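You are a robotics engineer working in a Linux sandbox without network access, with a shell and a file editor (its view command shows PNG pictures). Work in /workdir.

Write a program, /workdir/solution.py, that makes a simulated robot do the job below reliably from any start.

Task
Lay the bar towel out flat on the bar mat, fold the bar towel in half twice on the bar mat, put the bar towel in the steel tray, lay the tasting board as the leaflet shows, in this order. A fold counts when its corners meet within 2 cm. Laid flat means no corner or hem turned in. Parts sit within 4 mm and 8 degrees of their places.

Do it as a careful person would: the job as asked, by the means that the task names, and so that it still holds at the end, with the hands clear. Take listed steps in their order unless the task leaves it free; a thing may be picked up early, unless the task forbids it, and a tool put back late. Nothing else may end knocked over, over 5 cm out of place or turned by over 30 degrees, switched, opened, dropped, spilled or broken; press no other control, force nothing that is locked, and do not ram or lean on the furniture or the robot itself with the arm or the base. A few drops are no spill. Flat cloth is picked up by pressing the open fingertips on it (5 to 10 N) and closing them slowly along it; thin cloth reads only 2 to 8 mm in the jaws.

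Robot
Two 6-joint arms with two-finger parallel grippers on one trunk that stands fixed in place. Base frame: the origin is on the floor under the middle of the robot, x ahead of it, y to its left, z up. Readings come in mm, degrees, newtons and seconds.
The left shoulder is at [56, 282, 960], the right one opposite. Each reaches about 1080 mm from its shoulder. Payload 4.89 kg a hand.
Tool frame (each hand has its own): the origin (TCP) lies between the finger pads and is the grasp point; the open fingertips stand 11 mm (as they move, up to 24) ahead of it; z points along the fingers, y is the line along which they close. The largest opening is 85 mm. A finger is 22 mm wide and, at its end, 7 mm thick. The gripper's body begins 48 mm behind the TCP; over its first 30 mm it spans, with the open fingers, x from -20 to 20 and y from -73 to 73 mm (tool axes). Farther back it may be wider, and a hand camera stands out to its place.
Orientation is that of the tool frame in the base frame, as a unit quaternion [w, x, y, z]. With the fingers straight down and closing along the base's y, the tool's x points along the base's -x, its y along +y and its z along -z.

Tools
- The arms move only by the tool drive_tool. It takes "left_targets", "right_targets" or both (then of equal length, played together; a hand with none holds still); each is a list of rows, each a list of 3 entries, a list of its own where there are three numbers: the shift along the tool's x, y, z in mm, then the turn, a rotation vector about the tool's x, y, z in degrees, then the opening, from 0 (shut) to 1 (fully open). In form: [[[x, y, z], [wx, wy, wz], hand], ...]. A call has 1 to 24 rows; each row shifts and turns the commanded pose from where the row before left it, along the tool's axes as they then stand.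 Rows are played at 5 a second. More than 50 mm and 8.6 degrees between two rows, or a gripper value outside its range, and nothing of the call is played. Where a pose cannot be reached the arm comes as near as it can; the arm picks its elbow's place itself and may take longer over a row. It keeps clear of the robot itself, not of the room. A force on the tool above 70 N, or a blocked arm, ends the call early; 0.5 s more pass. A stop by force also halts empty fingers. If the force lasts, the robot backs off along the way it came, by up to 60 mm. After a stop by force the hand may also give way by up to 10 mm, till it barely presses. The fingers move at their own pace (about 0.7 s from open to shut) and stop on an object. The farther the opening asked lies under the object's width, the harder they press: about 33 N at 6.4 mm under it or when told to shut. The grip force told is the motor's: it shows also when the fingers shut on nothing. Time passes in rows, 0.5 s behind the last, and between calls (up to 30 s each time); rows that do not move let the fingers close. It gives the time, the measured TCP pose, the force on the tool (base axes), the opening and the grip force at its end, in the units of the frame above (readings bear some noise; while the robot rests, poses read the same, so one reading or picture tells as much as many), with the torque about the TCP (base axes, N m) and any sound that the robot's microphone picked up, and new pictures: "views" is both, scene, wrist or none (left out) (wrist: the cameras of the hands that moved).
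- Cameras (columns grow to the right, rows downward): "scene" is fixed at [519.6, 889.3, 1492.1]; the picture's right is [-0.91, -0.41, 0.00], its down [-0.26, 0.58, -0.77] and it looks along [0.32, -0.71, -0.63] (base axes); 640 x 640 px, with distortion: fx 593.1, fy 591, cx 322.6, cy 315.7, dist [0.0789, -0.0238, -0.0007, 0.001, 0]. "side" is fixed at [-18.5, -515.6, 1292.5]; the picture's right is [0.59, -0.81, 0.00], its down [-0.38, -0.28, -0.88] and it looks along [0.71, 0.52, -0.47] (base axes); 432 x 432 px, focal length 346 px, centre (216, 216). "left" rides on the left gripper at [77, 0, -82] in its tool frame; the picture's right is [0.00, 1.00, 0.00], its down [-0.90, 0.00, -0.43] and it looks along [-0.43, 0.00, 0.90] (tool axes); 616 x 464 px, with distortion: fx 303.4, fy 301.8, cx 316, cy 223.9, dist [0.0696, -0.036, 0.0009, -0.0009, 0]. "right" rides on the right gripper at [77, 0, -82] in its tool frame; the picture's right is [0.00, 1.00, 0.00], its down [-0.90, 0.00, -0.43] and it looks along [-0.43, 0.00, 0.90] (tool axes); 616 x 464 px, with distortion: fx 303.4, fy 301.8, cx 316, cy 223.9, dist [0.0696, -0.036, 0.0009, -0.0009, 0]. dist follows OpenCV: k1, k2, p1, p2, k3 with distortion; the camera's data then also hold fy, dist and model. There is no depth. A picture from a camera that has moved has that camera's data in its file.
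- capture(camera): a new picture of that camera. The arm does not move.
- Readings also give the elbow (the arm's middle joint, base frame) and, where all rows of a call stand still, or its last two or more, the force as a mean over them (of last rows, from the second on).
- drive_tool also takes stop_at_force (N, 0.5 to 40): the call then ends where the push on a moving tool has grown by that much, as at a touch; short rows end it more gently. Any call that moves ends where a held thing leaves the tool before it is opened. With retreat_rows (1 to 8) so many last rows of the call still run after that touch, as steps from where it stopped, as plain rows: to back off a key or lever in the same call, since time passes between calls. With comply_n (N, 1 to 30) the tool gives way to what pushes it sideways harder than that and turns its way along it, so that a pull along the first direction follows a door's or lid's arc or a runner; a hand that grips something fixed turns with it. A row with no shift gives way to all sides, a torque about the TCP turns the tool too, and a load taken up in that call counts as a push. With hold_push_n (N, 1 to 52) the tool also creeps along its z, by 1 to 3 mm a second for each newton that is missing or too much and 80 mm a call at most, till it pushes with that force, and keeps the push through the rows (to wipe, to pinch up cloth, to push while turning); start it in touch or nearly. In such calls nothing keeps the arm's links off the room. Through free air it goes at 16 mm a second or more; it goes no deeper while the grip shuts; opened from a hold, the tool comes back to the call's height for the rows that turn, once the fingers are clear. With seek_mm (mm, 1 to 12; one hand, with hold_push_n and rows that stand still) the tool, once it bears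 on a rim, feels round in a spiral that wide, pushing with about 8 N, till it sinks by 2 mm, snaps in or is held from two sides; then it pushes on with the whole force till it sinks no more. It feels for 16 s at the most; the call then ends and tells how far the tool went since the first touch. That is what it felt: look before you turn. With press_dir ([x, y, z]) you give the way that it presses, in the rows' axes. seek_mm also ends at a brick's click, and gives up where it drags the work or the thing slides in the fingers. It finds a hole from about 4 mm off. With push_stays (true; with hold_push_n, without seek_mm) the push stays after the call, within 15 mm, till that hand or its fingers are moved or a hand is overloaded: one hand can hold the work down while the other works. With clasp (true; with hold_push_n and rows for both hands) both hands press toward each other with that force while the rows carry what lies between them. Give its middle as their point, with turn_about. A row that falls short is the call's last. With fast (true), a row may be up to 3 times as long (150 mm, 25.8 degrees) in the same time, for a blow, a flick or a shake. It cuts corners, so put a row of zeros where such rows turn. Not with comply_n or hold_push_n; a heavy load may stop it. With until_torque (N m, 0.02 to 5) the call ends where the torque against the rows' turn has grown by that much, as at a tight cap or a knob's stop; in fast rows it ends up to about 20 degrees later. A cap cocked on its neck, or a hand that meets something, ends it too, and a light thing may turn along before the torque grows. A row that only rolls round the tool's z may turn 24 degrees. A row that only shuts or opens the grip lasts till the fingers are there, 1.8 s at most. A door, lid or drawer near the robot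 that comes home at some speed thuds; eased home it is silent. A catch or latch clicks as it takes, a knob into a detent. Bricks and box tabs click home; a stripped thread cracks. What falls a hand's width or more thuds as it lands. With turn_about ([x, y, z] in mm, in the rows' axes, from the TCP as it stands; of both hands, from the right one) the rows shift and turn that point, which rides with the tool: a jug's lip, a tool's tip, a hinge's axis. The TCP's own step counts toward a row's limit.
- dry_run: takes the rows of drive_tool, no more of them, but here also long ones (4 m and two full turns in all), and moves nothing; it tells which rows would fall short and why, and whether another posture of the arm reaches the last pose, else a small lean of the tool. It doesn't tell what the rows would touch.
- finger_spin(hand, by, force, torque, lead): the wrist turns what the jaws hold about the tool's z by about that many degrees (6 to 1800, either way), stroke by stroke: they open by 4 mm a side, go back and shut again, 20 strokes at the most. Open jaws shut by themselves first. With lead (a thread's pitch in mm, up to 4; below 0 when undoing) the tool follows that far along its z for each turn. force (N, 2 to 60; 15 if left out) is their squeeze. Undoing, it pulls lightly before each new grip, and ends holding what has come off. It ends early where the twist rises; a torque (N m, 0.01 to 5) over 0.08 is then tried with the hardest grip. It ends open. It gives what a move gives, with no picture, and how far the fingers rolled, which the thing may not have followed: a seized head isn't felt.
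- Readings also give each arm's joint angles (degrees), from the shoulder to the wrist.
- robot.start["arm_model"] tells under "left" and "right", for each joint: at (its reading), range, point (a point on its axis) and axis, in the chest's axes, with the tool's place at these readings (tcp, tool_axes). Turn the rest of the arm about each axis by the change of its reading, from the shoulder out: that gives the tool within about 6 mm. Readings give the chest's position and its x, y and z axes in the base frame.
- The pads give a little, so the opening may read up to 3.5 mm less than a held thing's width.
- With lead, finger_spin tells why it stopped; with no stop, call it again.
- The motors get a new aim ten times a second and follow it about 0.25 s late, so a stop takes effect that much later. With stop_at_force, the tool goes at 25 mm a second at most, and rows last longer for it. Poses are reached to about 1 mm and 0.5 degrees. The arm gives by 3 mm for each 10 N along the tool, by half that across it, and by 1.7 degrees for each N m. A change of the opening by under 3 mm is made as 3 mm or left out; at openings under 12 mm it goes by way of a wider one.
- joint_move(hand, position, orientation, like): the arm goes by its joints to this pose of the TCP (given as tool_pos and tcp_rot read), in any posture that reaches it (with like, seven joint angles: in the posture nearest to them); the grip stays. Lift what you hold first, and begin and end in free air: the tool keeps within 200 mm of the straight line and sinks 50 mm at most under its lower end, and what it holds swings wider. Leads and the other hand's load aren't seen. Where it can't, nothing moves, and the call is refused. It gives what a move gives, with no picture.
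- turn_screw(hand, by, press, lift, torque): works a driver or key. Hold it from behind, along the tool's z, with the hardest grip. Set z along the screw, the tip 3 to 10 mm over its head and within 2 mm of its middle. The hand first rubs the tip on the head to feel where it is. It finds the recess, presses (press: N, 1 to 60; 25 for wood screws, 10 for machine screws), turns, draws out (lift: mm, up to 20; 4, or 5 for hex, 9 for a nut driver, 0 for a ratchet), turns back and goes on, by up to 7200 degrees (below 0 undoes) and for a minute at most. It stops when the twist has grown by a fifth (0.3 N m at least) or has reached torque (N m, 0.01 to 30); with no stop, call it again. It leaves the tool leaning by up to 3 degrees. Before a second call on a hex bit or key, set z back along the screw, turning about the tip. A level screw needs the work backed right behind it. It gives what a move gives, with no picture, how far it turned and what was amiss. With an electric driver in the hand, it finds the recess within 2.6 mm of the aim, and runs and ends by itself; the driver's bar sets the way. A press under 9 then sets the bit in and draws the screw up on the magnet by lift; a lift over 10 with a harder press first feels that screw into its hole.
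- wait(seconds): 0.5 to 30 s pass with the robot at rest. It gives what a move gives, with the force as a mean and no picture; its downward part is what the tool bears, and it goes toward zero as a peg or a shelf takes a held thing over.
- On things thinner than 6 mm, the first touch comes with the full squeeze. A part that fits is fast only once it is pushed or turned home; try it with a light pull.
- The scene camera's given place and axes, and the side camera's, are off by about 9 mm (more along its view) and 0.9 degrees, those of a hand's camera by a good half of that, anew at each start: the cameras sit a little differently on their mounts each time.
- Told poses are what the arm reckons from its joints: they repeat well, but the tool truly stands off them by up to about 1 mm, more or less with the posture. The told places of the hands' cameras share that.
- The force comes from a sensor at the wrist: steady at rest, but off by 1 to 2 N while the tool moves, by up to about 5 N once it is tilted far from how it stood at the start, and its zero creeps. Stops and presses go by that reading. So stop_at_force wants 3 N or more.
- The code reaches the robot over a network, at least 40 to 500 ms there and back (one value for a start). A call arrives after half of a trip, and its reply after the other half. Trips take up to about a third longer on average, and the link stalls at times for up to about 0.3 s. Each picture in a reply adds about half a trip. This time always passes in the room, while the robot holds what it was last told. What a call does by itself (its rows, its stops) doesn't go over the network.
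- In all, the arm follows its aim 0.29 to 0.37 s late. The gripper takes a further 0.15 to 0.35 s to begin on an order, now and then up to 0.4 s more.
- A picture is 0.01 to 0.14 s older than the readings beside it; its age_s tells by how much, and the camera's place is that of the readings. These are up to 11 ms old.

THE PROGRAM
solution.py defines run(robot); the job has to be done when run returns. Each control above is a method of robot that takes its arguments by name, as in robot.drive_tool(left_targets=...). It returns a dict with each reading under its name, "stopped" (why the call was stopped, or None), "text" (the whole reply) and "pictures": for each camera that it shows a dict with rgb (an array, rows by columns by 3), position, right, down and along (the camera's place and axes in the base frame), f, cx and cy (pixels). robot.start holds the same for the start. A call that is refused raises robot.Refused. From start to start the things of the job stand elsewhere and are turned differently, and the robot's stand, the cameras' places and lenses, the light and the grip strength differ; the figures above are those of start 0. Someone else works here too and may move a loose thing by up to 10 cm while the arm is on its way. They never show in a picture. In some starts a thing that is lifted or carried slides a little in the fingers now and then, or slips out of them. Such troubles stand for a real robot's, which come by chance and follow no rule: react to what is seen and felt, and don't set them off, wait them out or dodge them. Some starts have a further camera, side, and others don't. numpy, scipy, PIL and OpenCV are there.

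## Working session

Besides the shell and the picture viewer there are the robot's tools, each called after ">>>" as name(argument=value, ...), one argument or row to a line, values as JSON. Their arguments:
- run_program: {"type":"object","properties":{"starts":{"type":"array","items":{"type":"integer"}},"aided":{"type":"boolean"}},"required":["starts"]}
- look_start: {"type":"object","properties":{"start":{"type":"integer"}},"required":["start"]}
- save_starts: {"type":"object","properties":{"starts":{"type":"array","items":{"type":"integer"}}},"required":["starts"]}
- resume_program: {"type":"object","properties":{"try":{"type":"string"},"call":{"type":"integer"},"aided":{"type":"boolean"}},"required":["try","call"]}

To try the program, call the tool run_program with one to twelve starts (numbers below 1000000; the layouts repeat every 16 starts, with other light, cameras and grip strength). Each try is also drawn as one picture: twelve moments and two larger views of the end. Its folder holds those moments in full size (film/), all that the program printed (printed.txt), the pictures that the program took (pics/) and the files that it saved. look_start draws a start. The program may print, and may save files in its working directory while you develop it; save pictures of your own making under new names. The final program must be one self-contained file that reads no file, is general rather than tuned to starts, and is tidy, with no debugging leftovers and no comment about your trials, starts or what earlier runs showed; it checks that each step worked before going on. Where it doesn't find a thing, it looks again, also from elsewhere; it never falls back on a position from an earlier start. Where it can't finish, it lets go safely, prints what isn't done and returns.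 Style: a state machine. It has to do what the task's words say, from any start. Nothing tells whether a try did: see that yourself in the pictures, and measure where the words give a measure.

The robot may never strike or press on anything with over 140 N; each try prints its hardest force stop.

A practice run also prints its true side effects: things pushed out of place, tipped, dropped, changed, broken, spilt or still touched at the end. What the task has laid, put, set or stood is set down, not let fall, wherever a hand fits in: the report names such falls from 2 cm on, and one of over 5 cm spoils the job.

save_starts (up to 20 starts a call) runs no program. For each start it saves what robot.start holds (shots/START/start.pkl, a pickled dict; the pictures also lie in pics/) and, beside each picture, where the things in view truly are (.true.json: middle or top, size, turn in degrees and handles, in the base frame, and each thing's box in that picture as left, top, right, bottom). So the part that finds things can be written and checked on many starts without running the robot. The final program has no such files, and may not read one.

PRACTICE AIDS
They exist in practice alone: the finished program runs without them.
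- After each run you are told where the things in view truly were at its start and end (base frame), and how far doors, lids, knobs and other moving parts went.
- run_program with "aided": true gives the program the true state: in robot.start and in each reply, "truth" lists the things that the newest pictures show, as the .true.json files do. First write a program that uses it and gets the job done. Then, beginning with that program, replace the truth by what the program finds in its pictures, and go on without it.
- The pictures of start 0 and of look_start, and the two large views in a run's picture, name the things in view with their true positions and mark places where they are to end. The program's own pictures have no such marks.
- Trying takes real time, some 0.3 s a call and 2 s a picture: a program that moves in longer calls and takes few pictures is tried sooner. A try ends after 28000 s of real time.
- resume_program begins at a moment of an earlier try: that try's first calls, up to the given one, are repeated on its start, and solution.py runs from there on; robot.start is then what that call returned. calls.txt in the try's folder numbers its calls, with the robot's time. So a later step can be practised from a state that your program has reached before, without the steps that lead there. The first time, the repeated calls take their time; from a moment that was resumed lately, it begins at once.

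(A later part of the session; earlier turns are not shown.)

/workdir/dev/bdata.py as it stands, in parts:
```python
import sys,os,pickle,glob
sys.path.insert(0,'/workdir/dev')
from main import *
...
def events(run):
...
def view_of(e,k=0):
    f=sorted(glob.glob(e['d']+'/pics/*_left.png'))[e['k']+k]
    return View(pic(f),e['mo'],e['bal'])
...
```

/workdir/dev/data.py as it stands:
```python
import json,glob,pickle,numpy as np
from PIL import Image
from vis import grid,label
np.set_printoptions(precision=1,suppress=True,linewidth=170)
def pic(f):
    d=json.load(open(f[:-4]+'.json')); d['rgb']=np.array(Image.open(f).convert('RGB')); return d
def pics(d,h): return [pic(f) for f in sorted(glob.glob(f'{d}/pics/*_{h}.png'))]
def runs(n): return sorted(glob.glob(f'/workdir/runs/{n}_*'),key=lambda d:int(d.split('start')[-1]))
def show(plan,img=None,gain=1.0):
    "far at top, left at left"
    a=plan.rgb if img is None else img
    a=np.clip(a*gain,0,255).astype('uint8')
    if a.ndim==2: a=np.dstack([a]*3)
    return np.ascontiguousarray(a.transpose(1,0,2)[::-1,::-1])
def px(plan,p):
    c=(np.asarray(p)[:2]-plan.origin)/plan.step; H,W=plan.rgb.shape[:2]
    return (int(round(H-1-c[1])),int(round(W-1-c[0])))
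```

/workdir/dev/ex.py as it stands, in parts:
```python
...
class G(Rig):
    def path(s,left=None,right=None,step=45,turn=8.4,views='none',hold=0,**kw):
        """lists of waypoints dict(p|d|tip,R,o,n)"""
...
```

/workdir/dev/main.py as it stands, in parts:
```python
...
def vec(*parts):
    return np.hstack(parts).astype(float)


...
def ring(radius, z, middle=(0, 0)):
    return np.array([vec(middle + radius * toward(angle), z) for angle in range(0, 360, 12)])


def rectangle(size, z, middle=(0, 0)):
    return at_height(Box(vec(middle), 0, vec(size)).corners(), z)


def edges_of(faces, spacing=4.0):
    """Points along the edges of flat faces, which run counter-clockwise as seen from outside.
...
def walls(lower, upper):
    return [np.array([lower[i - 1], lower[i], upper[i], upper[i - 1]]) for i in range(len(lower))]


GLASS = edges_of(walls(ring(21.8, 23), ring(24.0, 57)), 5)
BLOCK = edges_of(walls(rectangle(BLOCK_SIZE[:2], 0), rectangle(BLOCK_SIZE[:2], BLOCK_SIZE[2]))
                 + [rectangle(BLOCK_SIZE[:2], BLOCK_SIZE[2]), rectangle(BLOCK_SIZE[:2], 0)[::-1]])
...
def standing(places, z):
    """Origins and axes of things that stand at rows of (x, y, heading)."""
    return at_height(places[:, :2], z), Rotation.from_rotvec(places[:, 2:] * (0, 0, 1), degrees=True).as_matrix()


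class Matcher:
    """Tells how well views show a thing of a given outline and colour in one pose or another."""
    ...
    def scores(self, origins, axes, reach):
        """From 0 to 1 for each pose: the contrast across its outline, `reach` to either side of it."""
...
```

View /workdir/view/m.png

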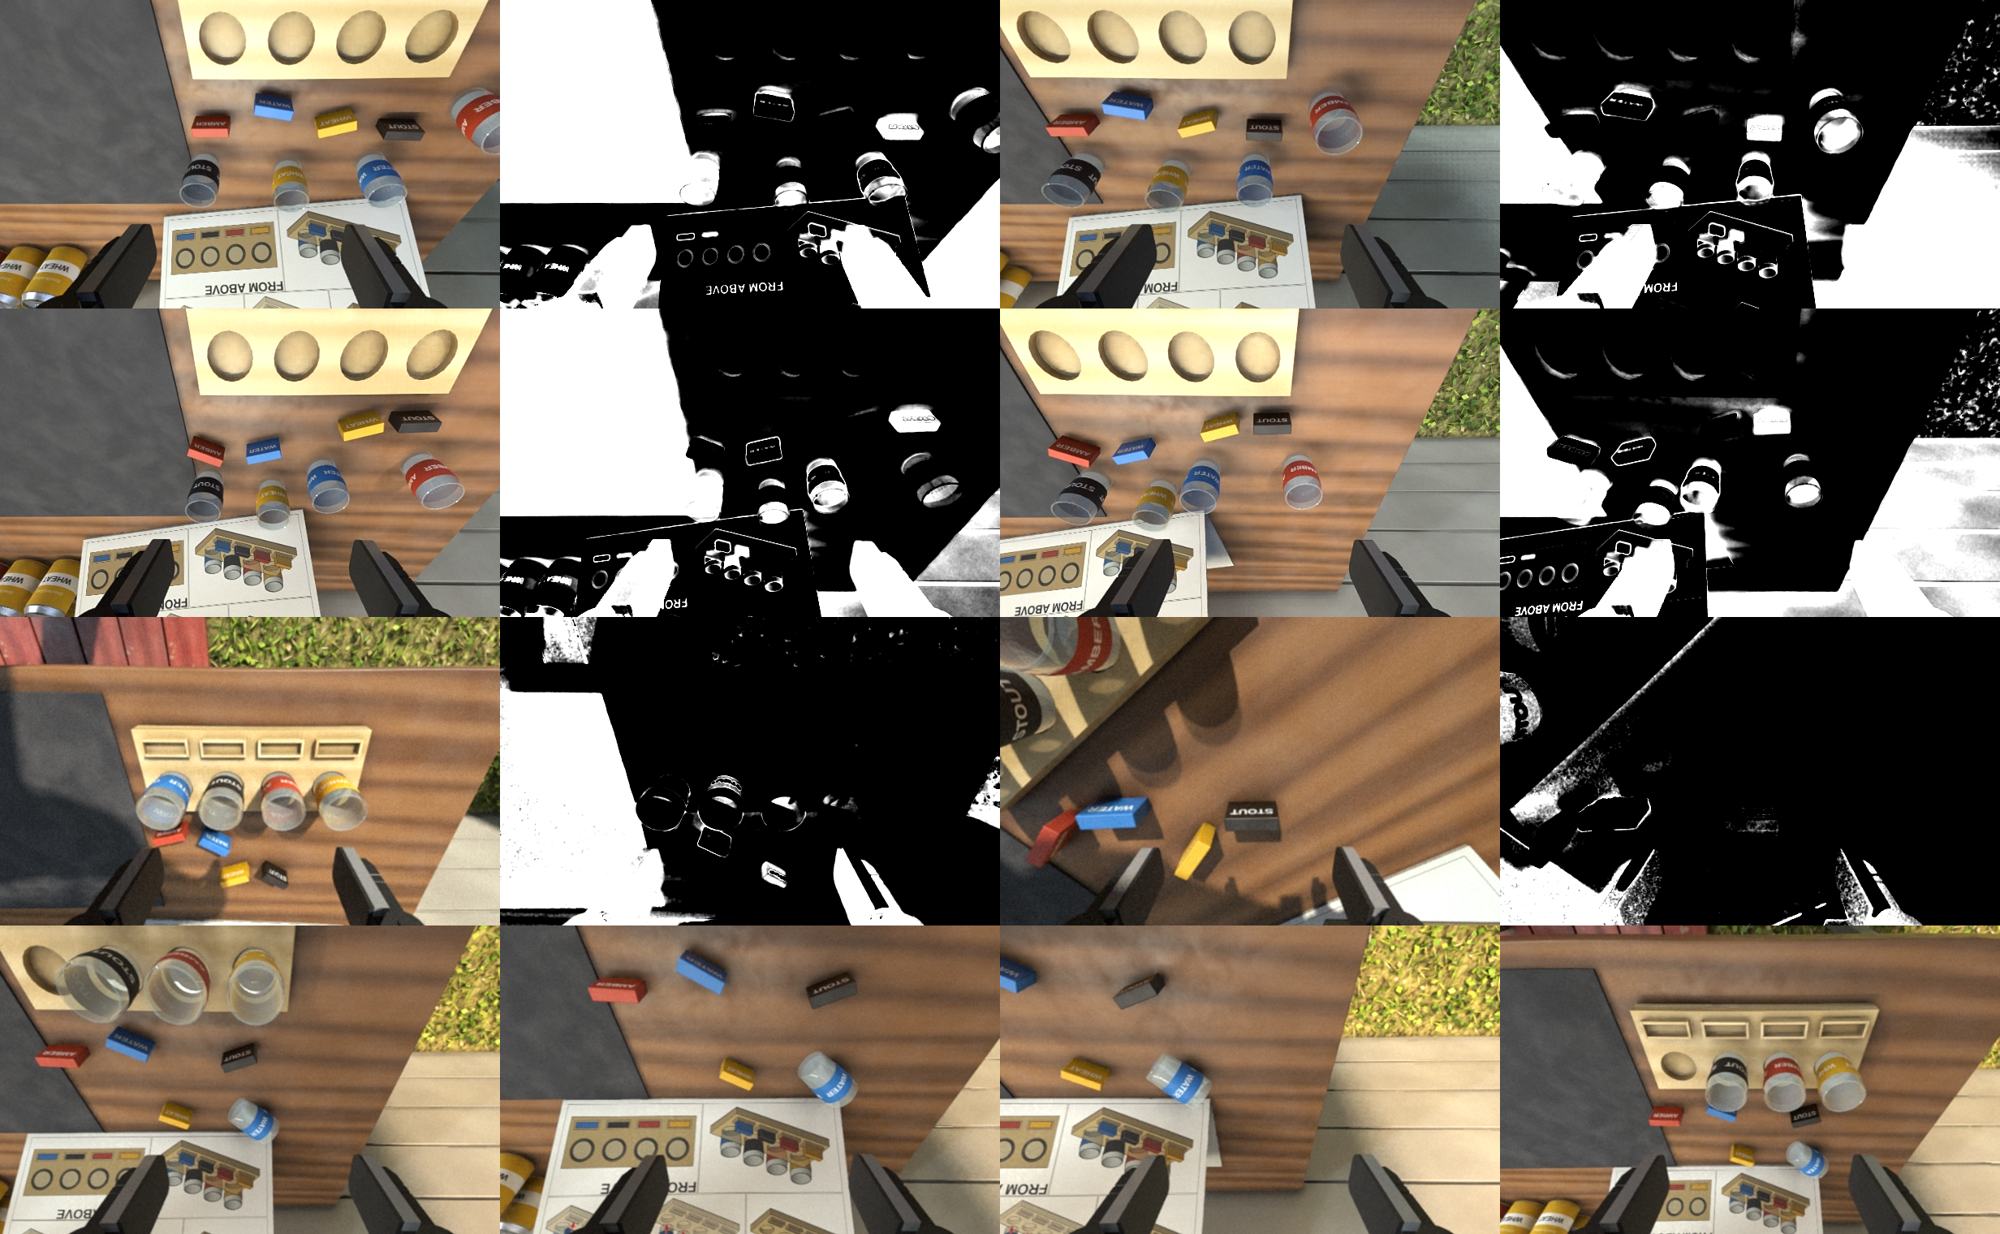

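```bash
cd /workdir; cat > /tmp/a.py <<'E'
import sys,time; sys.path.insert(0,'/workdir/dev')
from bdata import *
from scipy.optimize import minimize
E=[e for e in events('043') if e['what']=='hover']
np.set_printoptions(precision=2)
def nm(f,q0,st,n=500): return minimize(f,q0,method='Nelder-Mead',options=dict(initial_simplex=q0+np.vstack([np.zeros(len(q0)),np.diag(st)]),maxfev=n))
R=[]
for e in [e for e in E if 'glass' in e['name'] and e['name'].split()[0] in('red','blue')][::2]:
    v=view_of(e); o=vec(e['true'][0])-(0,0,36); m=Matcher([v],GLASS,e['name'].split()[0])
    def f(q):
        m.edges=edges_of(walls(ring(q[2],q[3]),ring(q[4],(q[3]+q[5])/2))+walls(ring(q[4],(q[3]+q[5])/2),ring(23.3,q[5])),5)
        return -m.scores(*standing(np.array([[q[0],q[1],0]]),o[2]),.6)[0]
    r=nm(f,vec(o[:2],21.5,23,23.3,56),np.ones(6),250); R.append(vec(r.x[:2]-o[:2],r.x[2:],r.fun))
print(np.array(R)); print(np.median(R,0))
R=[]
for e in [e for e in E if 'block' in e['name'] and e['name'].split()[0]!='black'][::2]:
    v=view_of(e); o=vec(e['true'][0])-(0,0,16); m=Matcher([v],BLOCK,e['name'].split()[0])
    def f(q):
        lo,up=rectangle(q[2:4],0),rectangle(q[2:4],32)
        m.edges=edges_of(walls(lo,up)+[up,lo[::-1]],3)
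        return -m.scores(*standing(np.array([[q[0],q[1],0]]),o[2]),.5)[0]
    r=nm(f,vec(o[:2],12.5,44.5),np.ones(4)*.6,200); R.append(vec(r.x[:2]-o[:2],r.x[2:],r.fun))
print(np.array(R)); print(np.median(R,0))
E
python3 /tmp/a.py
```

```text
[[-1.98 -0.18 21.84 24.1  24.14 55.19 -0.83]
 [-0.85  0.62 21.95 24.44 23.36 56.33 -0.84]
 [-2.51  0.21 21.68 23.98 24.25 56.65 -0.75]
 [-0.35 -0.46 21.72 23.58 24.11 55.73 -0.93]
 [-1.03 -3.86 20.86 26.85 23.61 60.44 -0.85]
 [-0.83 -0.8  21.86 24.16 24.46 55.21 -0.83]
 [-0.83 -0.08 21.42 24.97 24.13 57.97 -0.85]
 [-2.06 -3.68 20.96 29.69 22.84 60.88 -0.9 ]
 [-0.98 -0.6  21.72 23.97 24.6  55.66 -0.85]
 [-0.05 -1.1  21.79 23.16 24.42 55.93 -0.82]
 [-0.15 -0.6  21.68 23.21 24.2  56.26 -0.89]]
[-0.85 -0.6  21.72 24.1  24.14 56.26 -0.85]
[[-2.51  1.57 12.96 44.26 -0.68]
 [-1.16  2.31 11.01 45.65 -0.68]
 [-0.61  0.62 11.32 44.38 -0.77]
 [ 0.39 -0.28 12.97 44.18 -0.76]
 [ 0.96 -0.82 11.43 45.34 -0.67]
 [-1.64  1.01 11.15 43.96 -0.77]
 [-1.17  1.43 12.22 44.25 -0.73]
 [-1.47  1.4  11.6  44.91 -0.67]
 [-0.09 -0.41 11.9  44.35 -0.78]
 [-0.29  1.27 11.78 44.11 -0.7 ]
 [-0.1   0.58 11.22 44.44 -0.73]]
[-0.61  1.01 11.6  44.35 -0.73]
```

```bash
cd /workdir; ls; wc -l src/*.py; cat dev/build.py; cat src/a_geometry.py src/b_camera.py
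```

```text
dev
old
pics
runs
shots
solution.py
src
start0
view
  114 src/a_geometry.py
  199 src/b_camera.py
  166 src/c_arms.py
   98 src/d_towel_sight.py
   57 src/e_survey.py
  141 src/f_towel_work.py
  206 src/g_flatten.py
  153 src/h_fold.py
  169 src/i_things.py
  232 src/j_board.py
    3 src/z_dev.py
 1538 total
import glob
open('/workdir/dev/main.py','w').write(''.join(open(f).read() for f in sorted(glob.glob('/workdir/src/[a-z]_*.py'))).rstrip()+'\n')
"""Lay a bar towel flat, fold it twice, put it in the tray, then lay the tasting board.

Everything is found with the two hand cameras. Lengths are mm, angles degrees, forces N.
"""
import itertools
import math
from dataclasses import dataclass, replace
from functools import cached_property

import cv2
import numpy as np
from scipy.ndimage import gaussian_filter1d, map_coordinates
from scipy.optimize import least_squares
from scipy.spatial.transform import Rotation

HANDS = ("left", "right")
SIDE = {"left": 1, "right": -1}
OTHER = {"left": "right", "right": "left"}


class Trouble(Exception):
    """A step cannot be finished."""


# ---------------------------------------------------------------- geometry

def vec(*parts):
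    return np.hstack(parts).astype(float)


def length(v):
    return float(np.linalg.norm(v))


def unit(v):
    return np.asarray(v, float) / max(length(v), 1e-9)


def heading(v):
    return math.degrees(math.atan2(v[1], v[0]))


def toward(angle):
    return vec(math.cos(math.radians(angle)), math.sin(math.radians(angle)))


def left_of(v):
    return vec(-v[1], v[0])


def wrap(angle, period=360):
    return (angle + period / 2) % period - period / 2


def turn(axis, angle):
    return Rotation.from_rotvec(unit(axis) * math.radians(angle)).as_matrix()


def hand_axes(yaw=0.0, lean=0.0, way=None):
    """Tool axes for fingers that point down, leaning toward the heading `way`.

    At yaw 0 they close along the base's y and the camera looks ahead; it also leans that way by default.
    """
    ahead = toward(yaw if way is None else way)
    return turn((ahead[1], -ahead[0], 0), lean) @ turn((0, 0, 1), yaw) @ np.diag([-1.0, 1.0, -1.0])


@dataclass
class Box:
    """A level rectangle: its middle, the heading of its first side, both sides, its height."""
    middle: np.ndarray
    angle: float
    size: np.ndarray
    z: float = 0.0

    @property
    def axes(self):
        return np.array([toward(self.angle), toward(self.angle + 90)])

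    def local(self, points):
        return (np.asarray(points)[..., :2] - self.middle) @ self.axes.T

    def world(self, points):
        return self.middle + np.asarray(points, float) @ self.axes

    def corners(self):
        return self.world(np.array([[1, 1], [-1, 1], [-1, -1], [1, -1]]) * self.size / 2)

    def outside(self, points):
        """How far the points lie outside; below zero inside."""
        return (np.abs(self.local(points)) - self.size / 2).max(-1)


def fit_box(points, tolerance=3.0):
    """The rectangle that most of an outline follows, with the share of the outline that does."""
    centre = np.median(points, axis=0)
    best = (-1, None)
    for angle in np.arange(-45, 45, 1.0):
        box = Box(centre, angle, np.zeros(2))
        local = box.local(points)
        votes, limits = 0, []
        for axis, sign in itertools.product((0, 1), (1, -1)):
            counts = np.bincount(np.maximum(sign * local[:, axis], 0).astype(int), minlength=12)
            counts = gaussian_filter1d(np.r_[0, counts[1:]].astype(float), tolerance / 2, mode="constant")
            votes += counts.max()
            limits.append(sign * (counts.argmax() + 0.5))
        if votes > best[0]:
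            high, low = vec(limits[0::2]), vec(limits[1::2])
            best = (votes, vec(box.world((high + low) / 2), angle, high - low))
    fit = least_squares(lambda q: Box(q[:2], q[2], q[3:]).outside(points), best[1],
                        loss="cauchy", f_scale=tolerance / 2)
    return Box(fit.x[:2], fit.x[2], fit.x[3:]), float(np.mean(np.abs(fit.fun) < tolerance))


# ---------------------------------------------------------------- pictures

FINGER_ROW = 0.585      # share of a hand picture's height below which the fingers may hide things


class View:
    """A hand camera's picture.

    `mount` is the shift and turn by which the camera sits off its told place; `balance` undoes its colour cast.
    """

    def __init__(self, picture, mount=None, balance=1.0):
        mount = np.zeros(6) if mount is None else mount
        told = np.array([picture["right"], picture["down"], picture["along"]], float)
        self.picture, self.balance = picture, balance
        self.position = vec(picture["position"]) + mount[:3] @ told
        self.axes = Rotation.from_rotvec(np.radians(mount[3:])).as_matrix() @ told
        self.focal = vec(picture["f"], picture.get("fy", picture["f"]))
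        self.centre = vec(picture["cx"], picture["cy"])
        self.dist = vec(picture.get("dist", np.zeros(5)))

    @cached_property
    def rgb(self):
        return (np.asarray(self.picture["rgb"]) * self.balance).astype(np.float32)

    def project(self, points):
        q = (np.asarray(points, float) - self.position) @ self.axes.T
        depth = np.maximum(q[..., 2], 1e-3)
        x, y = q[..., 0] / depth, q[..., 1] / depth
        r2 = np.minimum(x * x + y * y, 2.2)
        k1, k2, p1, p2, k3 = self.dist
        gain = 1 + r2 * (k1 + r2 * (k2 + r2 * k3))
        bent = np.stack([x * gain + 2 * p1 * x * y + p2 * (r2 + 2 * x * x),
                         y * gain + 2 * p2 * x * y + p1 * (r2 + 2 * y * y)], -1)
        return bent * self.focal + self.centre

    def rays(self, pixels):
        plain = (np.asarray(pixels, float).reshape(-1, 1, 2) - self.centre) / self.focal
        plain = cv2.undistortPoints(plain, np.eye(3), self.dist).reshape(-1, 2)
        return np.c_[plain, np.ones(len(plain))] @ self.axes

    def on_level(self, pixels, z):
        """Where the pixels' rays meet the height z."""
        rays = self.rays(pixels)
        return self.position[:2] + rays[:, :2] * ((z - self.position[2]) / rays[:, 2:])

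    def sees(self, pixels, margin=3):
        """Whether the pixels lie in the picture and clear of the open fingers."""
        rows, columns = self.rgb.shape[:2]
        u, v = pixels[..., 0], pixels[..., 1]
        between = (np.abs(u - self.centre[0]) < 0.11 * columns) & (v < 0.85 * rows)
        return (u > margin) & (u < columns - margin) & (v > margin) & ((v < FINGER_ROW * rows) | between)

    def sample(self, points, image=None):
        """The picture's values at points of the room (rows by columns by 3), and which of them it sees."""
        pixels = self.project(points).astype(np.float32)
        image = self.rgb if image is None else image
        return cv2.remap(image, pixels[..., 0], pixels[..., 1], cv2.INTER_LINEAR), self.sees(pixels)


def at_height(points, z):
    points = np.asarray(points, float)
    return np.concatenate([points, np.broadcast_to(z, points.shape[:-1])[..., None]], -1)


class Plan:
    """What a view shows of a level, drawn to scale: columns along the base's x, rows along its y."""

    def __init__(self, view, middle, reach, z, step=1.0):
        self.origin, self.step = vec(middle) - reach, step
        x, y = (np.arange(0, 2 * r, step) for r in np.broadcast_to(reach, 2))
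        self.points = self.origin + np.stack(np.meshgrid(x, y), -1)
        self.rgb, self.seen = view.sample(at_height(self.points, z))

    def at(self, image, points):
        """Values of an image of this plan at points of the level."""
        cells = ((np.asarray(points) - self.origin) / self.step).astype(np.float32)
        flat = cells.reshape(-1, 1, 2) if cells.ndim < 3 else cells
        values = cv2.remap(image.astype(np.float32), flat[..., 0], flat[..., 1], cv2.INTER_LINEAR)
        return values.reshape(cells.shape[:-1] + image.shape[2:])

    def outline(self, mask):
        """The outline of the mask's largest part, counter-clockwise, or None."""
        contours, _ = cv2.findContours(mask.astype(np.uint8), cv2.RETR_EXTERNAL, cv2.CHAIN_APPROX_NONE)
        if not contours:
            return None
        contour = max(contours, key=cv2.contourArea)
        points = self.origin + contour[:, 0] * self.step
        return points if cv2.contourArea(contour, oriented=True) > 0 else points[::-1]


def blur(image, sigma):
    return cv2.GaussianBlur(image.astype(np.float32), (0, 0), sigma)


def disc(radius):
    return cv2.getStructuringElement(cv2.MORPH_ELLIPSE, (2 * int(radius) + 1,) * 2)


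def opened(mask, radius):
    return cv2.morphologyEx(mask.astype(np.uint8), cv2.MORPH_OPEN, disc(radius)) > 0


def warmth(rgb):
    """Near zero on grey things and about 0.7 on the wood, in light or shade."""
    return np.log((rgb[..., 0] + 4.0) / (rgb[..., 2] + 4.0))


def greenness(rgb):
    """Near one on the towel; near zero or below on other things."""
    red, green, blue = np.moveaxis(np.log(rgb + 2.0), -1, 0)
    return np.minimum((green - red) / 0.5, np.minimum(green - blue, 0.8 - (green - blue)) / 0.33)


# ---------------------------------------------------------------- the mat, and the cameras' mounts

def find_mat(view, z):
    """The large, dark, plain grey rectangle that a view shows at about the height z."""
    plan = Plan(view, view.on_level([view.centre * (1, 0.65)], z)[0], 420, z, step=2.0)
    rgb = blur(plan.rgb, 1.2)
    warm, light = warmth(rgb), np.log(rgb.sum(-1) + 10)
    busy = blur(np.abs(light - blur(light, 3)), 3) > 0.035
    plain = plan.seen & (warm < 0.33) & (greenness(rgb) < 0.4) & ~busy
    depth = cv2.distanceTransform(np.pad(plain, 1).astype(np.uint8), cv2.DIST_L2, 5)[1:-1, 1:-1]
    if depth.max() * plan.step < 50:
        return None
    core = depth > 0.7 * depth.max()
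    seed = plan.points[np.unravel_index(depth.argmax(), depth.shape)]
    wood = warm > np.median(warm[core]) + 0.25
    spokes = np.array([toward(a) for a in np.arange(0, 360, 0.5)])
    points = seed + spokes[:, None] * np.arange(30, 420.0)[:, None]
    hits = plan.at(wood & plan.seen, points) > 0.5
    rim = points[np.arange(len(spokes)), hits.argmax(1)][hits.any(1)]
    if len(rim) < 200:
        return None
    mat, share = fit_box(rim, 4.0)
    mat.z = z
    return mat if share > 0.5 and mat.size.min() > 200 else None


def mat_edge_pixels(view, mat, reach):
    """Pixels at which the mat's top gives way to the wood, each with the side that it belongs to."""
    offsets = np.arange(-reach - 4, reach + 4.01, 0.25)
    pixels, sides = [], []
    for axis, sign in itertools.product((0, 1), (1, -1)):
        if sign * mat.local(view.position)[axis] > mat.size[axis] / 2 + 40:
            continue
        along = np.arange(-mat.size[1 - axis] / 2 + 15, mat.size[1 - axis] / 2 - 15, 5.0)
        local = np.zeros((len(along), len(offsets), 2))
        local[..., axis] = sign * (mat.size[axis] / 2 + offsets)
        local[..., 1 - axis] = along[:, None]
        points = at_height(mat.world(local), mat.z)
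        colours, seen = view.sample(points)
        profile = gaussian_filter1d(warmth(colours), 2, axis=1)
        inner, outer = profile[:, :10].mean(1), profile[:, -10:].mean(1)
        good = seen.all(1) & (outer - inner > 0.25) & (outer - inner < 1.1) & (inner < 0.35)
        share = np.clip((profile - inner[:, None]) / np.maximum(outer - inner, 0.1)[:, None], 0, 1)
        edge = np.clip((1 - np.clip(2 * share - 0.5, 0, 1)).sum(1), 0, len(offsets) - 1)
        found = points[:, 0] + (points[:, 1] - points[:, 0]) * (edge[:, None] - 0.5)
        pixels += list(view.project(found[good]))
        sides += [(axis, sign)] * int(good.sum())
    return np.array(pixels).reshape(-1, 2), np.array(sides, int).reshape(-1, 2)


def colour_balance(view, mat):
    """The gains that make the mat neutral grey in this camera."""
    colours, seen = view.sample(at_height(mat.world(np.mgrid[-20:21, -20:21].T / 45 * mat.size), mat.z))
    grey = np.median(colours[seen & (greenness(colours) < 0.3)], 0)
    return grey.mean() / grey


def calibrate(pictures, mat, touched):
    """Fit the mat's place and both cameras' mounts so that all (hand, picture) pairs agree on its edges.

    The mat's height is fitted too, unless it has been `touched`.
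    """
    def unpack(q):
        return {"left": q[:6], "right": q[6:12]}, Box(q[12:14], q[14], q[15:17], mat.z if touched else q[17])

    def misfit(q, edges):
        mounts, box = unpack(q)
        parts = [q[:12] / np.tile([5, 5, 8, 0.5, 0.5, 0.5], 2), (q[17:] - mat.z) / 100]
        for (hand, picture), (pixels, sides) in zip(pictures, edges):
            if len(pixels):
                view = View(picture, mounts[hand])
                points = view.on_level(pixels, box.z)
                off = sides[:, 1] * box.local(points)[np.arange(len(sides)), sides[:, 0]] - box.size[sides[:, 0]] / 2
                parts.append(off * 300 / np.linalg.norm(at_height(points, box.z) - view.position, axis=1))
        return np.concatenate(parts)

    q = vec(np.zeros(12), mat.middle, mat.angle, mat.size, mat.z)
    for reach, scale in ((30, 5.0), (12, 2.0), (4, 1.0), (3, 0.7)):
        mounts, box = unpack(q)
        edges = [mat_edge_pixels(View(picture, mounts[hand]), box, reach) for hand, picture in pictures]
        fit = least_squares(misfit, q, args=(edges,), loss="soft_l1", f_scale=scale, x_scale="jac", max_nfev=25)
        q = fit.x
    return *unpack(q), float(np.median(np.abs(fit.fun[13:]))) if len(fit.fun) > 300 else math.inf
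```

```bash
cd /workdir; cat src/c_arms.py src/i_things.py
```

```text
# ---------------------------------------------------------------- arms

TIP = 24.0              # the shut fingertips stand this far ahead of the TCP
WIDEST = 85.0
FINGER_WIDTH = 22.0
WRIST = 266.0           # the wrist lies this far behind the fingertips
UPPER_ARM, FOREARM, WRIST_OFFSET, WRIST_LINK = 425.0, 392.0, 134.0, 100.0
WRIST_BEND = 267.0      # the most that the wrist bends up from the forearm, with a margin
ROWS_A_CALL = 24


def tip_retreat(gap):
    """How far the fingertips draw back as the grip opens."""
    return 13 * (gap / WIDEST) ** 2


@dataclass
class To:
    """A waypoint for a hand's fingertips; what is left out stays as it is."""
    tip: np.ndarray = None
    axes: np.ndarray = None
    gap: float = None
    by: tuple = (0, 0, 0)
    rows: int = 1
    step: float = 45.0


class Arms:
    def __init__(self, robot):
        self.robot = robot
        self.reply = robot.start
        self.gap = {hand: min(robot.start[hand + "_opening"], WIDEST) for hand in HANDS}
        self.mounts = {hand: np.zeros(6) for hand in HANDS}
        self.balance = {hand: 1.0 for hand in HANDS}
        chest, chest_axes = vec(robot.start["chest position"]), np.array(robot.start["chest axes"])
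        self.shoulder = {}
        for hand in HANDS:
            joints = chest + np.array(robot.start["arm_model"][hand]["point"]) @ chest_axes
            self.shoulder[hand] = vec(joints[0, :2], joints[1, 2])

    def axes(self, hand):
        w, x, y, z = self.reply[hand + "_tcp_rot"]
        return Rotation.from_quat([x, y, z, w]).as_matrix()

    def tip(self, hand):
        return vec(self.reply[hand + "_tool_pos"]) + TIP * self.axes(hand)[:, 2]

    def opening(self, hand):
        return self.reply[hand + "_opening"]

    def force(self, hand):
        return vec(self.reply[hand + "_ft_force"])

    def holds(self, hand):
        return self.gap[hand] < self.opening(hand) - 0.6

    def wrist(self, hand, tip, axes):
        """The wrist's place, the axis of its bend, and the level line square to the arm that points inward."""
        place = vec(tip) - WRIST * axes[:, 2]
        span = (place - self.shoulder[hand])[:2]
        skew = math.degrees(math.asin(min(WRIST_OFFSET / length(span), 1)))
        inward = vec(toward(heading(span) + SIDE[hand] * (skew - 90)), 0)
        return place, SIDE[hand] * unit(np.cross(inward, axes[:, 2])), inward

    def roll(self, hand, tip, axes):
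        """How far the last joint is turned from the middle of its range."""
        bend = self.wrist(hand, tip, axes)[1] @ axes
        return -heading((-bend[0], bend[1]))

    def links(self, hand, tip, axes):
        """Balls (middles, radii) that cover the arm and its hand in this pose, or None if it is out of reach."""
        shoulder, up = self.shoulder[hand], vec(0, 0, 1)
        wrist, bend, inward = self.wrist(hand, tip, axes)
        knuckle = wrist - WRIST_LINK * bend
        end = knuckle - WRIST_OFFSET * inward
        distance = length(end - shoulder)
        if distance > UPPER_ARM + FOREARM - 8 or length((wrist - shoulder)[:2]) < 2 * WRIST_OFFSET:
            return None
        along = (distance ** 2 + UPPER_ARM ** 2 - FOREARM ** 2) / (2 * distance)
        line = (end - shoulder) / distance
        elbow = shoulder + along * line + math.sqrt(UPPER_ARM ** 2 - along ** 2) * unit(up - line * line[2])
        outward = SIDE[hand] * np.cross(up, inward)
        forearm = heading(((end - elbow)[2], (end - elbow) @ outward)) % 360
        if forearm + heading((bend @ outward, bend[2])) > WRIST_BEND:
            return None
        palm = vec(tip) - 85 * axes[:, 2]
        parts = [(shoulder + WRIST_OFFSET * inward, elbow + WRIST_OFFSET * inward, 65), (elbow, end, 50),
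                 (end, knuckle, 55), (knuckle, wrist, 55), (wrist - 25 * axes[:, 2], palm - 40 * axes[:, 2], 52),
                 (palm - 45 * axes[:, 1], palm + 45 * axes[:, 1], 28), (palm, vec(tip), 22),
                 (palm - 30 * axes[:, 2], palm - 30 * axes[:, 2] + 80 * axes[:, 0], 32)]
        return (np.vstack([np.linspace(a, b, 8) for a, b, _ in parts]), np.repeat([r for _, _, r in parts], 8))

    def reaches(self, hand, tip, axes):
        return self.links(hand, tip, axes) is not None

    def clearance(self, poses):
        """The room left between the two arms at {hand: (tip, axes)}; far below zero if one is out of reach."""
        left, right = (self.links(hand, *poses.get(hand, (self.tip(hand), self.axes(hand)))) for hand in HANDS)
        if left is None or right is None:
            return -1000.0
        return float((np.linalg.norm(left[0][:, None] - right[0], axis=2) - left[1][:, None] - right[1]).min())

    def leaning(self, hand, tip, yaw=0.0, least=0.0):
        """Axes at this yaw that lean just enough to reach the tip, with both fingertips level; or None."""
        outward = toward(yaw) @ (vec(tip) - self.shoulder[hand])[:2]
        for lean in np.arange(least, 36, 3.0):
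            axes = hand_axes(yaw, math.copysign(lean, outward))
            if self.reaches(hand, tip, axes):
                return axes
        return None

    def rows_for(self, paths):
        """The rows that take each hand through its waypoints, all hands in step, and the TCP's place after each."""
        state = {hand: (self.tip(hand), self.axes(hand), self.gap[hand]) for hand in paths}
        rows, places = {hand: [] for hand in paths}, {hand: [] for hand in paths}
        for waypoints in itertools.zip_longest(*paths.values(), fillvalue=To()):
            count, legs = 1, {}
            for hand, goal in zip(paths, waypoints):
                tip, axes, gap = state[hand]
                state[hand] = ((tip if goal.tip is None else vec(goal.tip)) + goal.by,
                               axes if goal.axes is None else goal.axes, gap if goal.gap is None else goal.gap)
                shift = state[hand][0] - tip - TIP * (state[hand][1] - axes)[:, 2]
                spin = Rotation.from_matrix(axes.T @ state[hand][1]).as_rotvec(degrees=True)
                roll = self.roll(hand, *state[hand][:2]) - self.roll(hand, tip, axes)
                if abs(roll) > 120 and length(spin) > 120 and roll * (axes @ spin)[2] < 0:
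                    spin *= 1 - 360 / length(spin)
                legs[hand] = (tip - TIP * axes[:, 2], axes, gap, shift, spin)
                count = max(count, goal.rows, math.ceil(length(shift) / goal.step), math.ceil(length(spin) / 8.4))
            for (hand, (place, axes, gap, shift, spin)), i in itertools.product(legs.items(), range(count)):
                now = axes @ Rotation.from_rotvec(spin * i / count, degrees=True).as_matrix()
                opening = (gap + (state[hand][2] - gap) * (i + 1) / count) / WIDEST
                rows[hand].append([(shift @ now / count).tolist(), (spin / count).tolist(),
                                   float(np.clip(opening, 0, 1))])
                places[hand].append(place + shift * (i + 1) / count)
        return rows, places

    def move(self, paths, look=False, **options):
        """Play {hand: waypoints}. True unless the move was stopped or fell short."""
        rows, places = self.rows_for({hand: [way] if isinstance(way, To) else way for hand, way in paths.items()})
        total = len(next(iter(rows.values())))
        for first in range(0, total, ROWS_A_CALL):
            last = min(first + ROWS_A_CALL, total)
            part = {hand + "_targets": rows[hand][first:last] for hand in rows}
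            self.reply = self.robot.drive_tool(views="wrist" if look and last == total else "none", **part, **options)
            for hand in rows:
                self.gap[hand] = rows[hand][last - 1][2] * WIDEST
            off = max(length(self.reply[hand + "_tool_pos"] - places[hand][last - 1]) for hand in rows)
            if self.reply["stopped"] or (off > 10 and "hold_push_n" not in options):
                return False
        return True

    def picture(self, hand):
        shown = self.reply.get("pictures") or {}
        return shown[hand] if hand in shown else self.robot.capture(camera=hand)["pictures"][hand]

    def view(self, hand):
        return View(self.picture(hand), self.mounts[hand], self.balance[hand])

    def look(self, poses):
        """Take empty hands to {hand: (tip, axes)}, open them and give their views."""
        for _ in range(3):
            if self.move({hand: [To(tip, axes, WIDEST), To()] for hand, (tip, axes) in poses.items()}, look=True):
                break
        return [self.view(hand) for hand in poses]


# ---------------------------------------------------------------- seeing rigid things

COLOURS = ("yellow", "red", "black", "blue")
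BOARD_SIZE, BOARD_HEIGHT, SLOT_RIM = vec(110, 270), 22.5, 7.5
WELL_ROW, SLOT_ROW, WELL_DEPTH = 18.0, -36.0, 14.0
COLUMNS = vec(99, 33, -33, -99)
BLOCK_SIZE = vec(13, 45, 32)
GLASS_WIDTH, GLASS_HEIGHT = 47.0, 72.0
TRAY_SIZE, TRAY_HEIGHT = vec(190, 240), 22.0
MAT_THICKNESS = 4.0


def ramp(values, none, full):
    return np.clip((values - none) / (full - none), 0, 1)


def likeness(view, colour):
    """From 0 to 1 for each pixel: how much it looks like this colour."""
    red, green, blue = np.moveaxis(np.log(blur(view.rgb, 0.7) + 4), -1, 0)
    reddish, yellowish = red - green, green - blue
    wood = (np.abs(reddish - 0.22) < 0.1) & (np.abs(yellowish - 0.21) < 0.1)
    light = red - np.median(red[wood] if wood.any() else red)
    grey = ramp(np.hypot(reddish, yellowish), 0.24, 0.14)
    return {"yellow": lambda: ramp(yellowish - np.maximum(reddish, 0.25), 0.15, 0.5),
            "red": lambda: ramp(reddish, 0.36, 0.58) * ramp(yellowish - reddish, 0.1, -0.1),
            "blue": lambda: ramp(reddish + yellowish, -0.15, -0.5),
            "black": lambda: np.maximum(ramp(light, -0.5, -0.9) * ramp(reddish, 0.7, 0.55) * ramp(yellowish, 0.9, 0.7)
                                        * ramp(yellowish, -0.2, -0.1), grey * ramp(light, 0.05, -0.15)),
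            "beige": lambda: ramp(yellowish - reddish, 0.04, 0.14) * ramp(yellowish, 0.7, 0.55) * ramp(light, -0.1, 0.2),
            "steel": lambda: ramp(reddish + yellowish, 0.33, 0.2) * ramp(reddish, -0.25, -0.15),
            "bright": lambda: 2 * green}[colour]().astype(np.float32)


def ring(radius, z, middle=(0, 0)):
    return np.array([vec(middle + radius * toward(angle), z) for angle in range(0, 360, 12)])


def rectangle(size, z, middle=(0, 0)):
    return at_height(Box(vec(middle), 0, vec(size)).corners(), z)


def edges_of(faces, spacing=4.0):
    """Points along the edges of flat faces, which run counter-clockwise as seen from outside.

    Each comes with its edge's direction, its face's normal and that of the face beyond the edge, if there is one.
    """
    normals = [unit(np.cross(face[1] - face[0], face[2] - face[1])) for face in faces]
    sides = {(tuple(a), tuple(b)): normal
             for face, normal in zip(faces, normals) for a, b in zip(face, np.roll(face, -1, 0))}
    rows = []
    for (a, b), normal in sides.items():
        run = vec(b) - a
        count = max(round(length(run) / spacing), 1)
        rows += [(a + run * (i + 0.5) / count, unit(run), normal, sides.get((b, a), np.zeros(3))) for i in range(count)]
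    return np.array(rows)


def hole(face):
    """The edges of a hole of this outline."""
    return edges_of([face]) * np.array([1, -1, 1, 1])[:, None]


def walls(lower, upper):
    return [np.array([lower[i - 1], lower[i], upper[i], upper[i - 1]]) for i in range(len(lower))]


GLASS = edges_of(walls(ring(21.8, 23), ring(24.0, 57)), 5)
BLOCK = edges_of(walls(rectangle(BLOCK_SIZE[:2], 0), rectangle(BLOCK_SIZE[:2], BLOCK_SIZE[2]))
                 + [rectangle(BLOCK_SIZE[:2], BLOCK_SIZE[2]), rectangle(BLOCK_SIZE[:2], 0)[::-1]])
TRAY = edges_of([rectangle(TRAY_SIZE, TRAY_HEIGHT)], 10)
BOARD = edges_of([rectangle(BOARD_SIZE, BOARD_HEIGHT)], 8)
SEATS = np.vstack([BOARD] + [hole(ring(22.5, BOARD_HEIGHT, (WELL_ROW, y))) for y in COLUMNS]
                  + [hole(rectangle(BLOCK_SIZE[:2] + 1.5, BOARD_HEIGHT + SLOT_RIM, (SLOT_ROW, y))) for y in COLUMNS])


def grid(*ranges):
    return np.array(list(itertools.product(*ranges)), float)


def standing(places, z):
    """Origins and axes of things that stand at rows of (x, y, heading)."""
    return at_height(places[:, :2], z), Rotation.from_rotvec(places[:, 2:] * (0, 0, 1), degrees=True).as_matrix()


class Matcher:
    """Tells how well views show a thing of a given outline and colour in one pose or another."""

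    def __init__(self, views, edges, colour):
        self.views, self.edges = views, edges
        self.images = [np.dstack([likeness(view, colour), np.log(blur(view.rgb, 0.7) + 12)]) for view in views]

    def scores(self, origins, axes, reach):
        """From 0 to 1 for each pose: the contrast across its outline, `reach` to either side of it."""
        offsets, tangents, faces, beyond = np.einsum("pij,nkj->kpni", axes, self.edges)
        points = origins[:, None] + offsets
        total, count, whole = 0.0, 0.0, 0.0
        for view, image in zip(self.views, self.images):
            sight = view.position - points
            shown = ((faces * sight).sum(-1) > 0) & ((beyond * sight).sum(-1) <= 0)
            outward = np.cross(tangents, sight)
            outward *= reach / np.linalg.norm(outward, axis=-1, keepdims=True)
            (inner, seen), (outer, _) = view.sample(points - outward, image), view.sample(points + outward, image)
            change = inner - outer
            contrast = 0.7 * np.tanh(1.5 * change[..., 0]) / np.tanh(1.5)
            contrast += 0.3 * np.tanh(2 * np.linalg.norm(change[..., 1:], axis=-1))
            total += (contrast * (shown & seen)).sum(1)
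            count += (shown & seen).sum(1)
            whole += shown.mean(0).sum() / len(self.views)
        return total / np.maximum(count + 1, whole * min(0.6 * len(self.views), 1.5))

    def refine(self, poses_of, start, spans, costs=0.0):
        """The best values near `start`, by ever finer grids, and their score. Each unit of change has its cost."""
        best, steps = vec(start), vec(spans) / 2
        while True:
            tried = best + grid(*[np.arange(-2, 3) * step if step else [0] for step in steps])
            scores = self.scores(*poses_of(tried), max(steps[:2].max(), 0.8)) - (np.abs(tried - start) * costs).sum(1)
            best, steps = tried[scores.argmax()], steps / 2
            if steps[:2].max() < 0.08:
                return best, float(self.scores(*poses_of(best[None]), 2.0)[0])

    def settle(self, place, z, spans):
        """The best (x, y, heading) near a place for a thing that stands at the height z, and its score."""
        return self.refine(lambda places: standing(places, z), place, spans)

    def search(self, area, z, step, angles):
        """The same for a whole area: each spot that has the colour near it is tried at all these headings."""
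        spots = area.world(grid(*[np.arange(-side / 2, side / 2, step) for side in area.size]))
        radius, height = np.linalg.norm(self.edges[:, 0, :2], axis=1).min(), z + self.edges[:, 0, 2].mean()
        votes = np.zeros(len(spots))
        for view, image in zip(self.views, self.images):
            width = int(2 * radius * view.focal[0] / (view.position[2] - height))
            colour, seen = view.sample(at_height(spots, height)[None], cv2.dilate(image[..., 0], np.ones((width, width))))
            votes += seen[0] * (colour[0] - 0.45)
        spots = spots[votes > 0]
        if not len(spots):
            return vec(area.middle, 0), 0.0
        places = np.array([vec(spot, angle) for spot in spots for angle in angles])
        scores = np.concatenate([self.scores(*standing(places[i:i + 500], z), step) for i in range(0, len(places), 500)])
        spans = (step, step, angles[1] - angles[0] if len(angles) > 1 else 0)
        return self.settle(places[scores.argmax()], z, spans)


def order_on_leaflet(view):
    """The colours of the name blocks in the leaflet's view from above, from the robot's left; or None."""
    images = {colour: likeness(view, colour) for colour in COLOURS}
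    blobs = []
    for colour in ("yellow", "red", "blue"):
        _, _, stats, middles = cv2.connectedComponentsWithStats((images[colour] > 0.5).astype(np.uint8))
        blobs += [(colour, middle) for (_, _, wide, high, area), middle in zip(stats, middles)
                  if 40 < area < 1500 and wide > 1.5 * high]
    along = np.linspace(-0.22, 0.22, 7)
    best, order = 0.6, None
    for (first, a), (second, b) in itertools.combinations(blobs, 2):
        for row in itertools.permutations(COLOURS) if first != second else ():
            pitch = (b - a) / (row.index(second) - row.index(first))
            if not 15 < pitch[0] < 90 or abs(pitch[1]) > 0.6 * pitch[0]:
                continue
            marks = []
            for i, colour in enumerate(row):
                middle = a + (i - row.index(first)) * pitch
                inside = middle + along[:, None] * pitch
                around = np.vstack([inside + 0.25 * left_of(pitch), inside - 0.25 * left_of(pitch),
                                    middle + 0.5 * np.array([pitch, -pitch])])
                inner, outer = (map_coordinates(images[colour], pixels.T[::-1], order=1) for pixels in (inside, around))
                marks.append(inner.mean() - outer.mean())
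            if min(marks) > best:
                best, order = min(marks), row if view.axes[0, 1] < 0 else row[::-1]
    note('leaflet', best, order)
    return order
```

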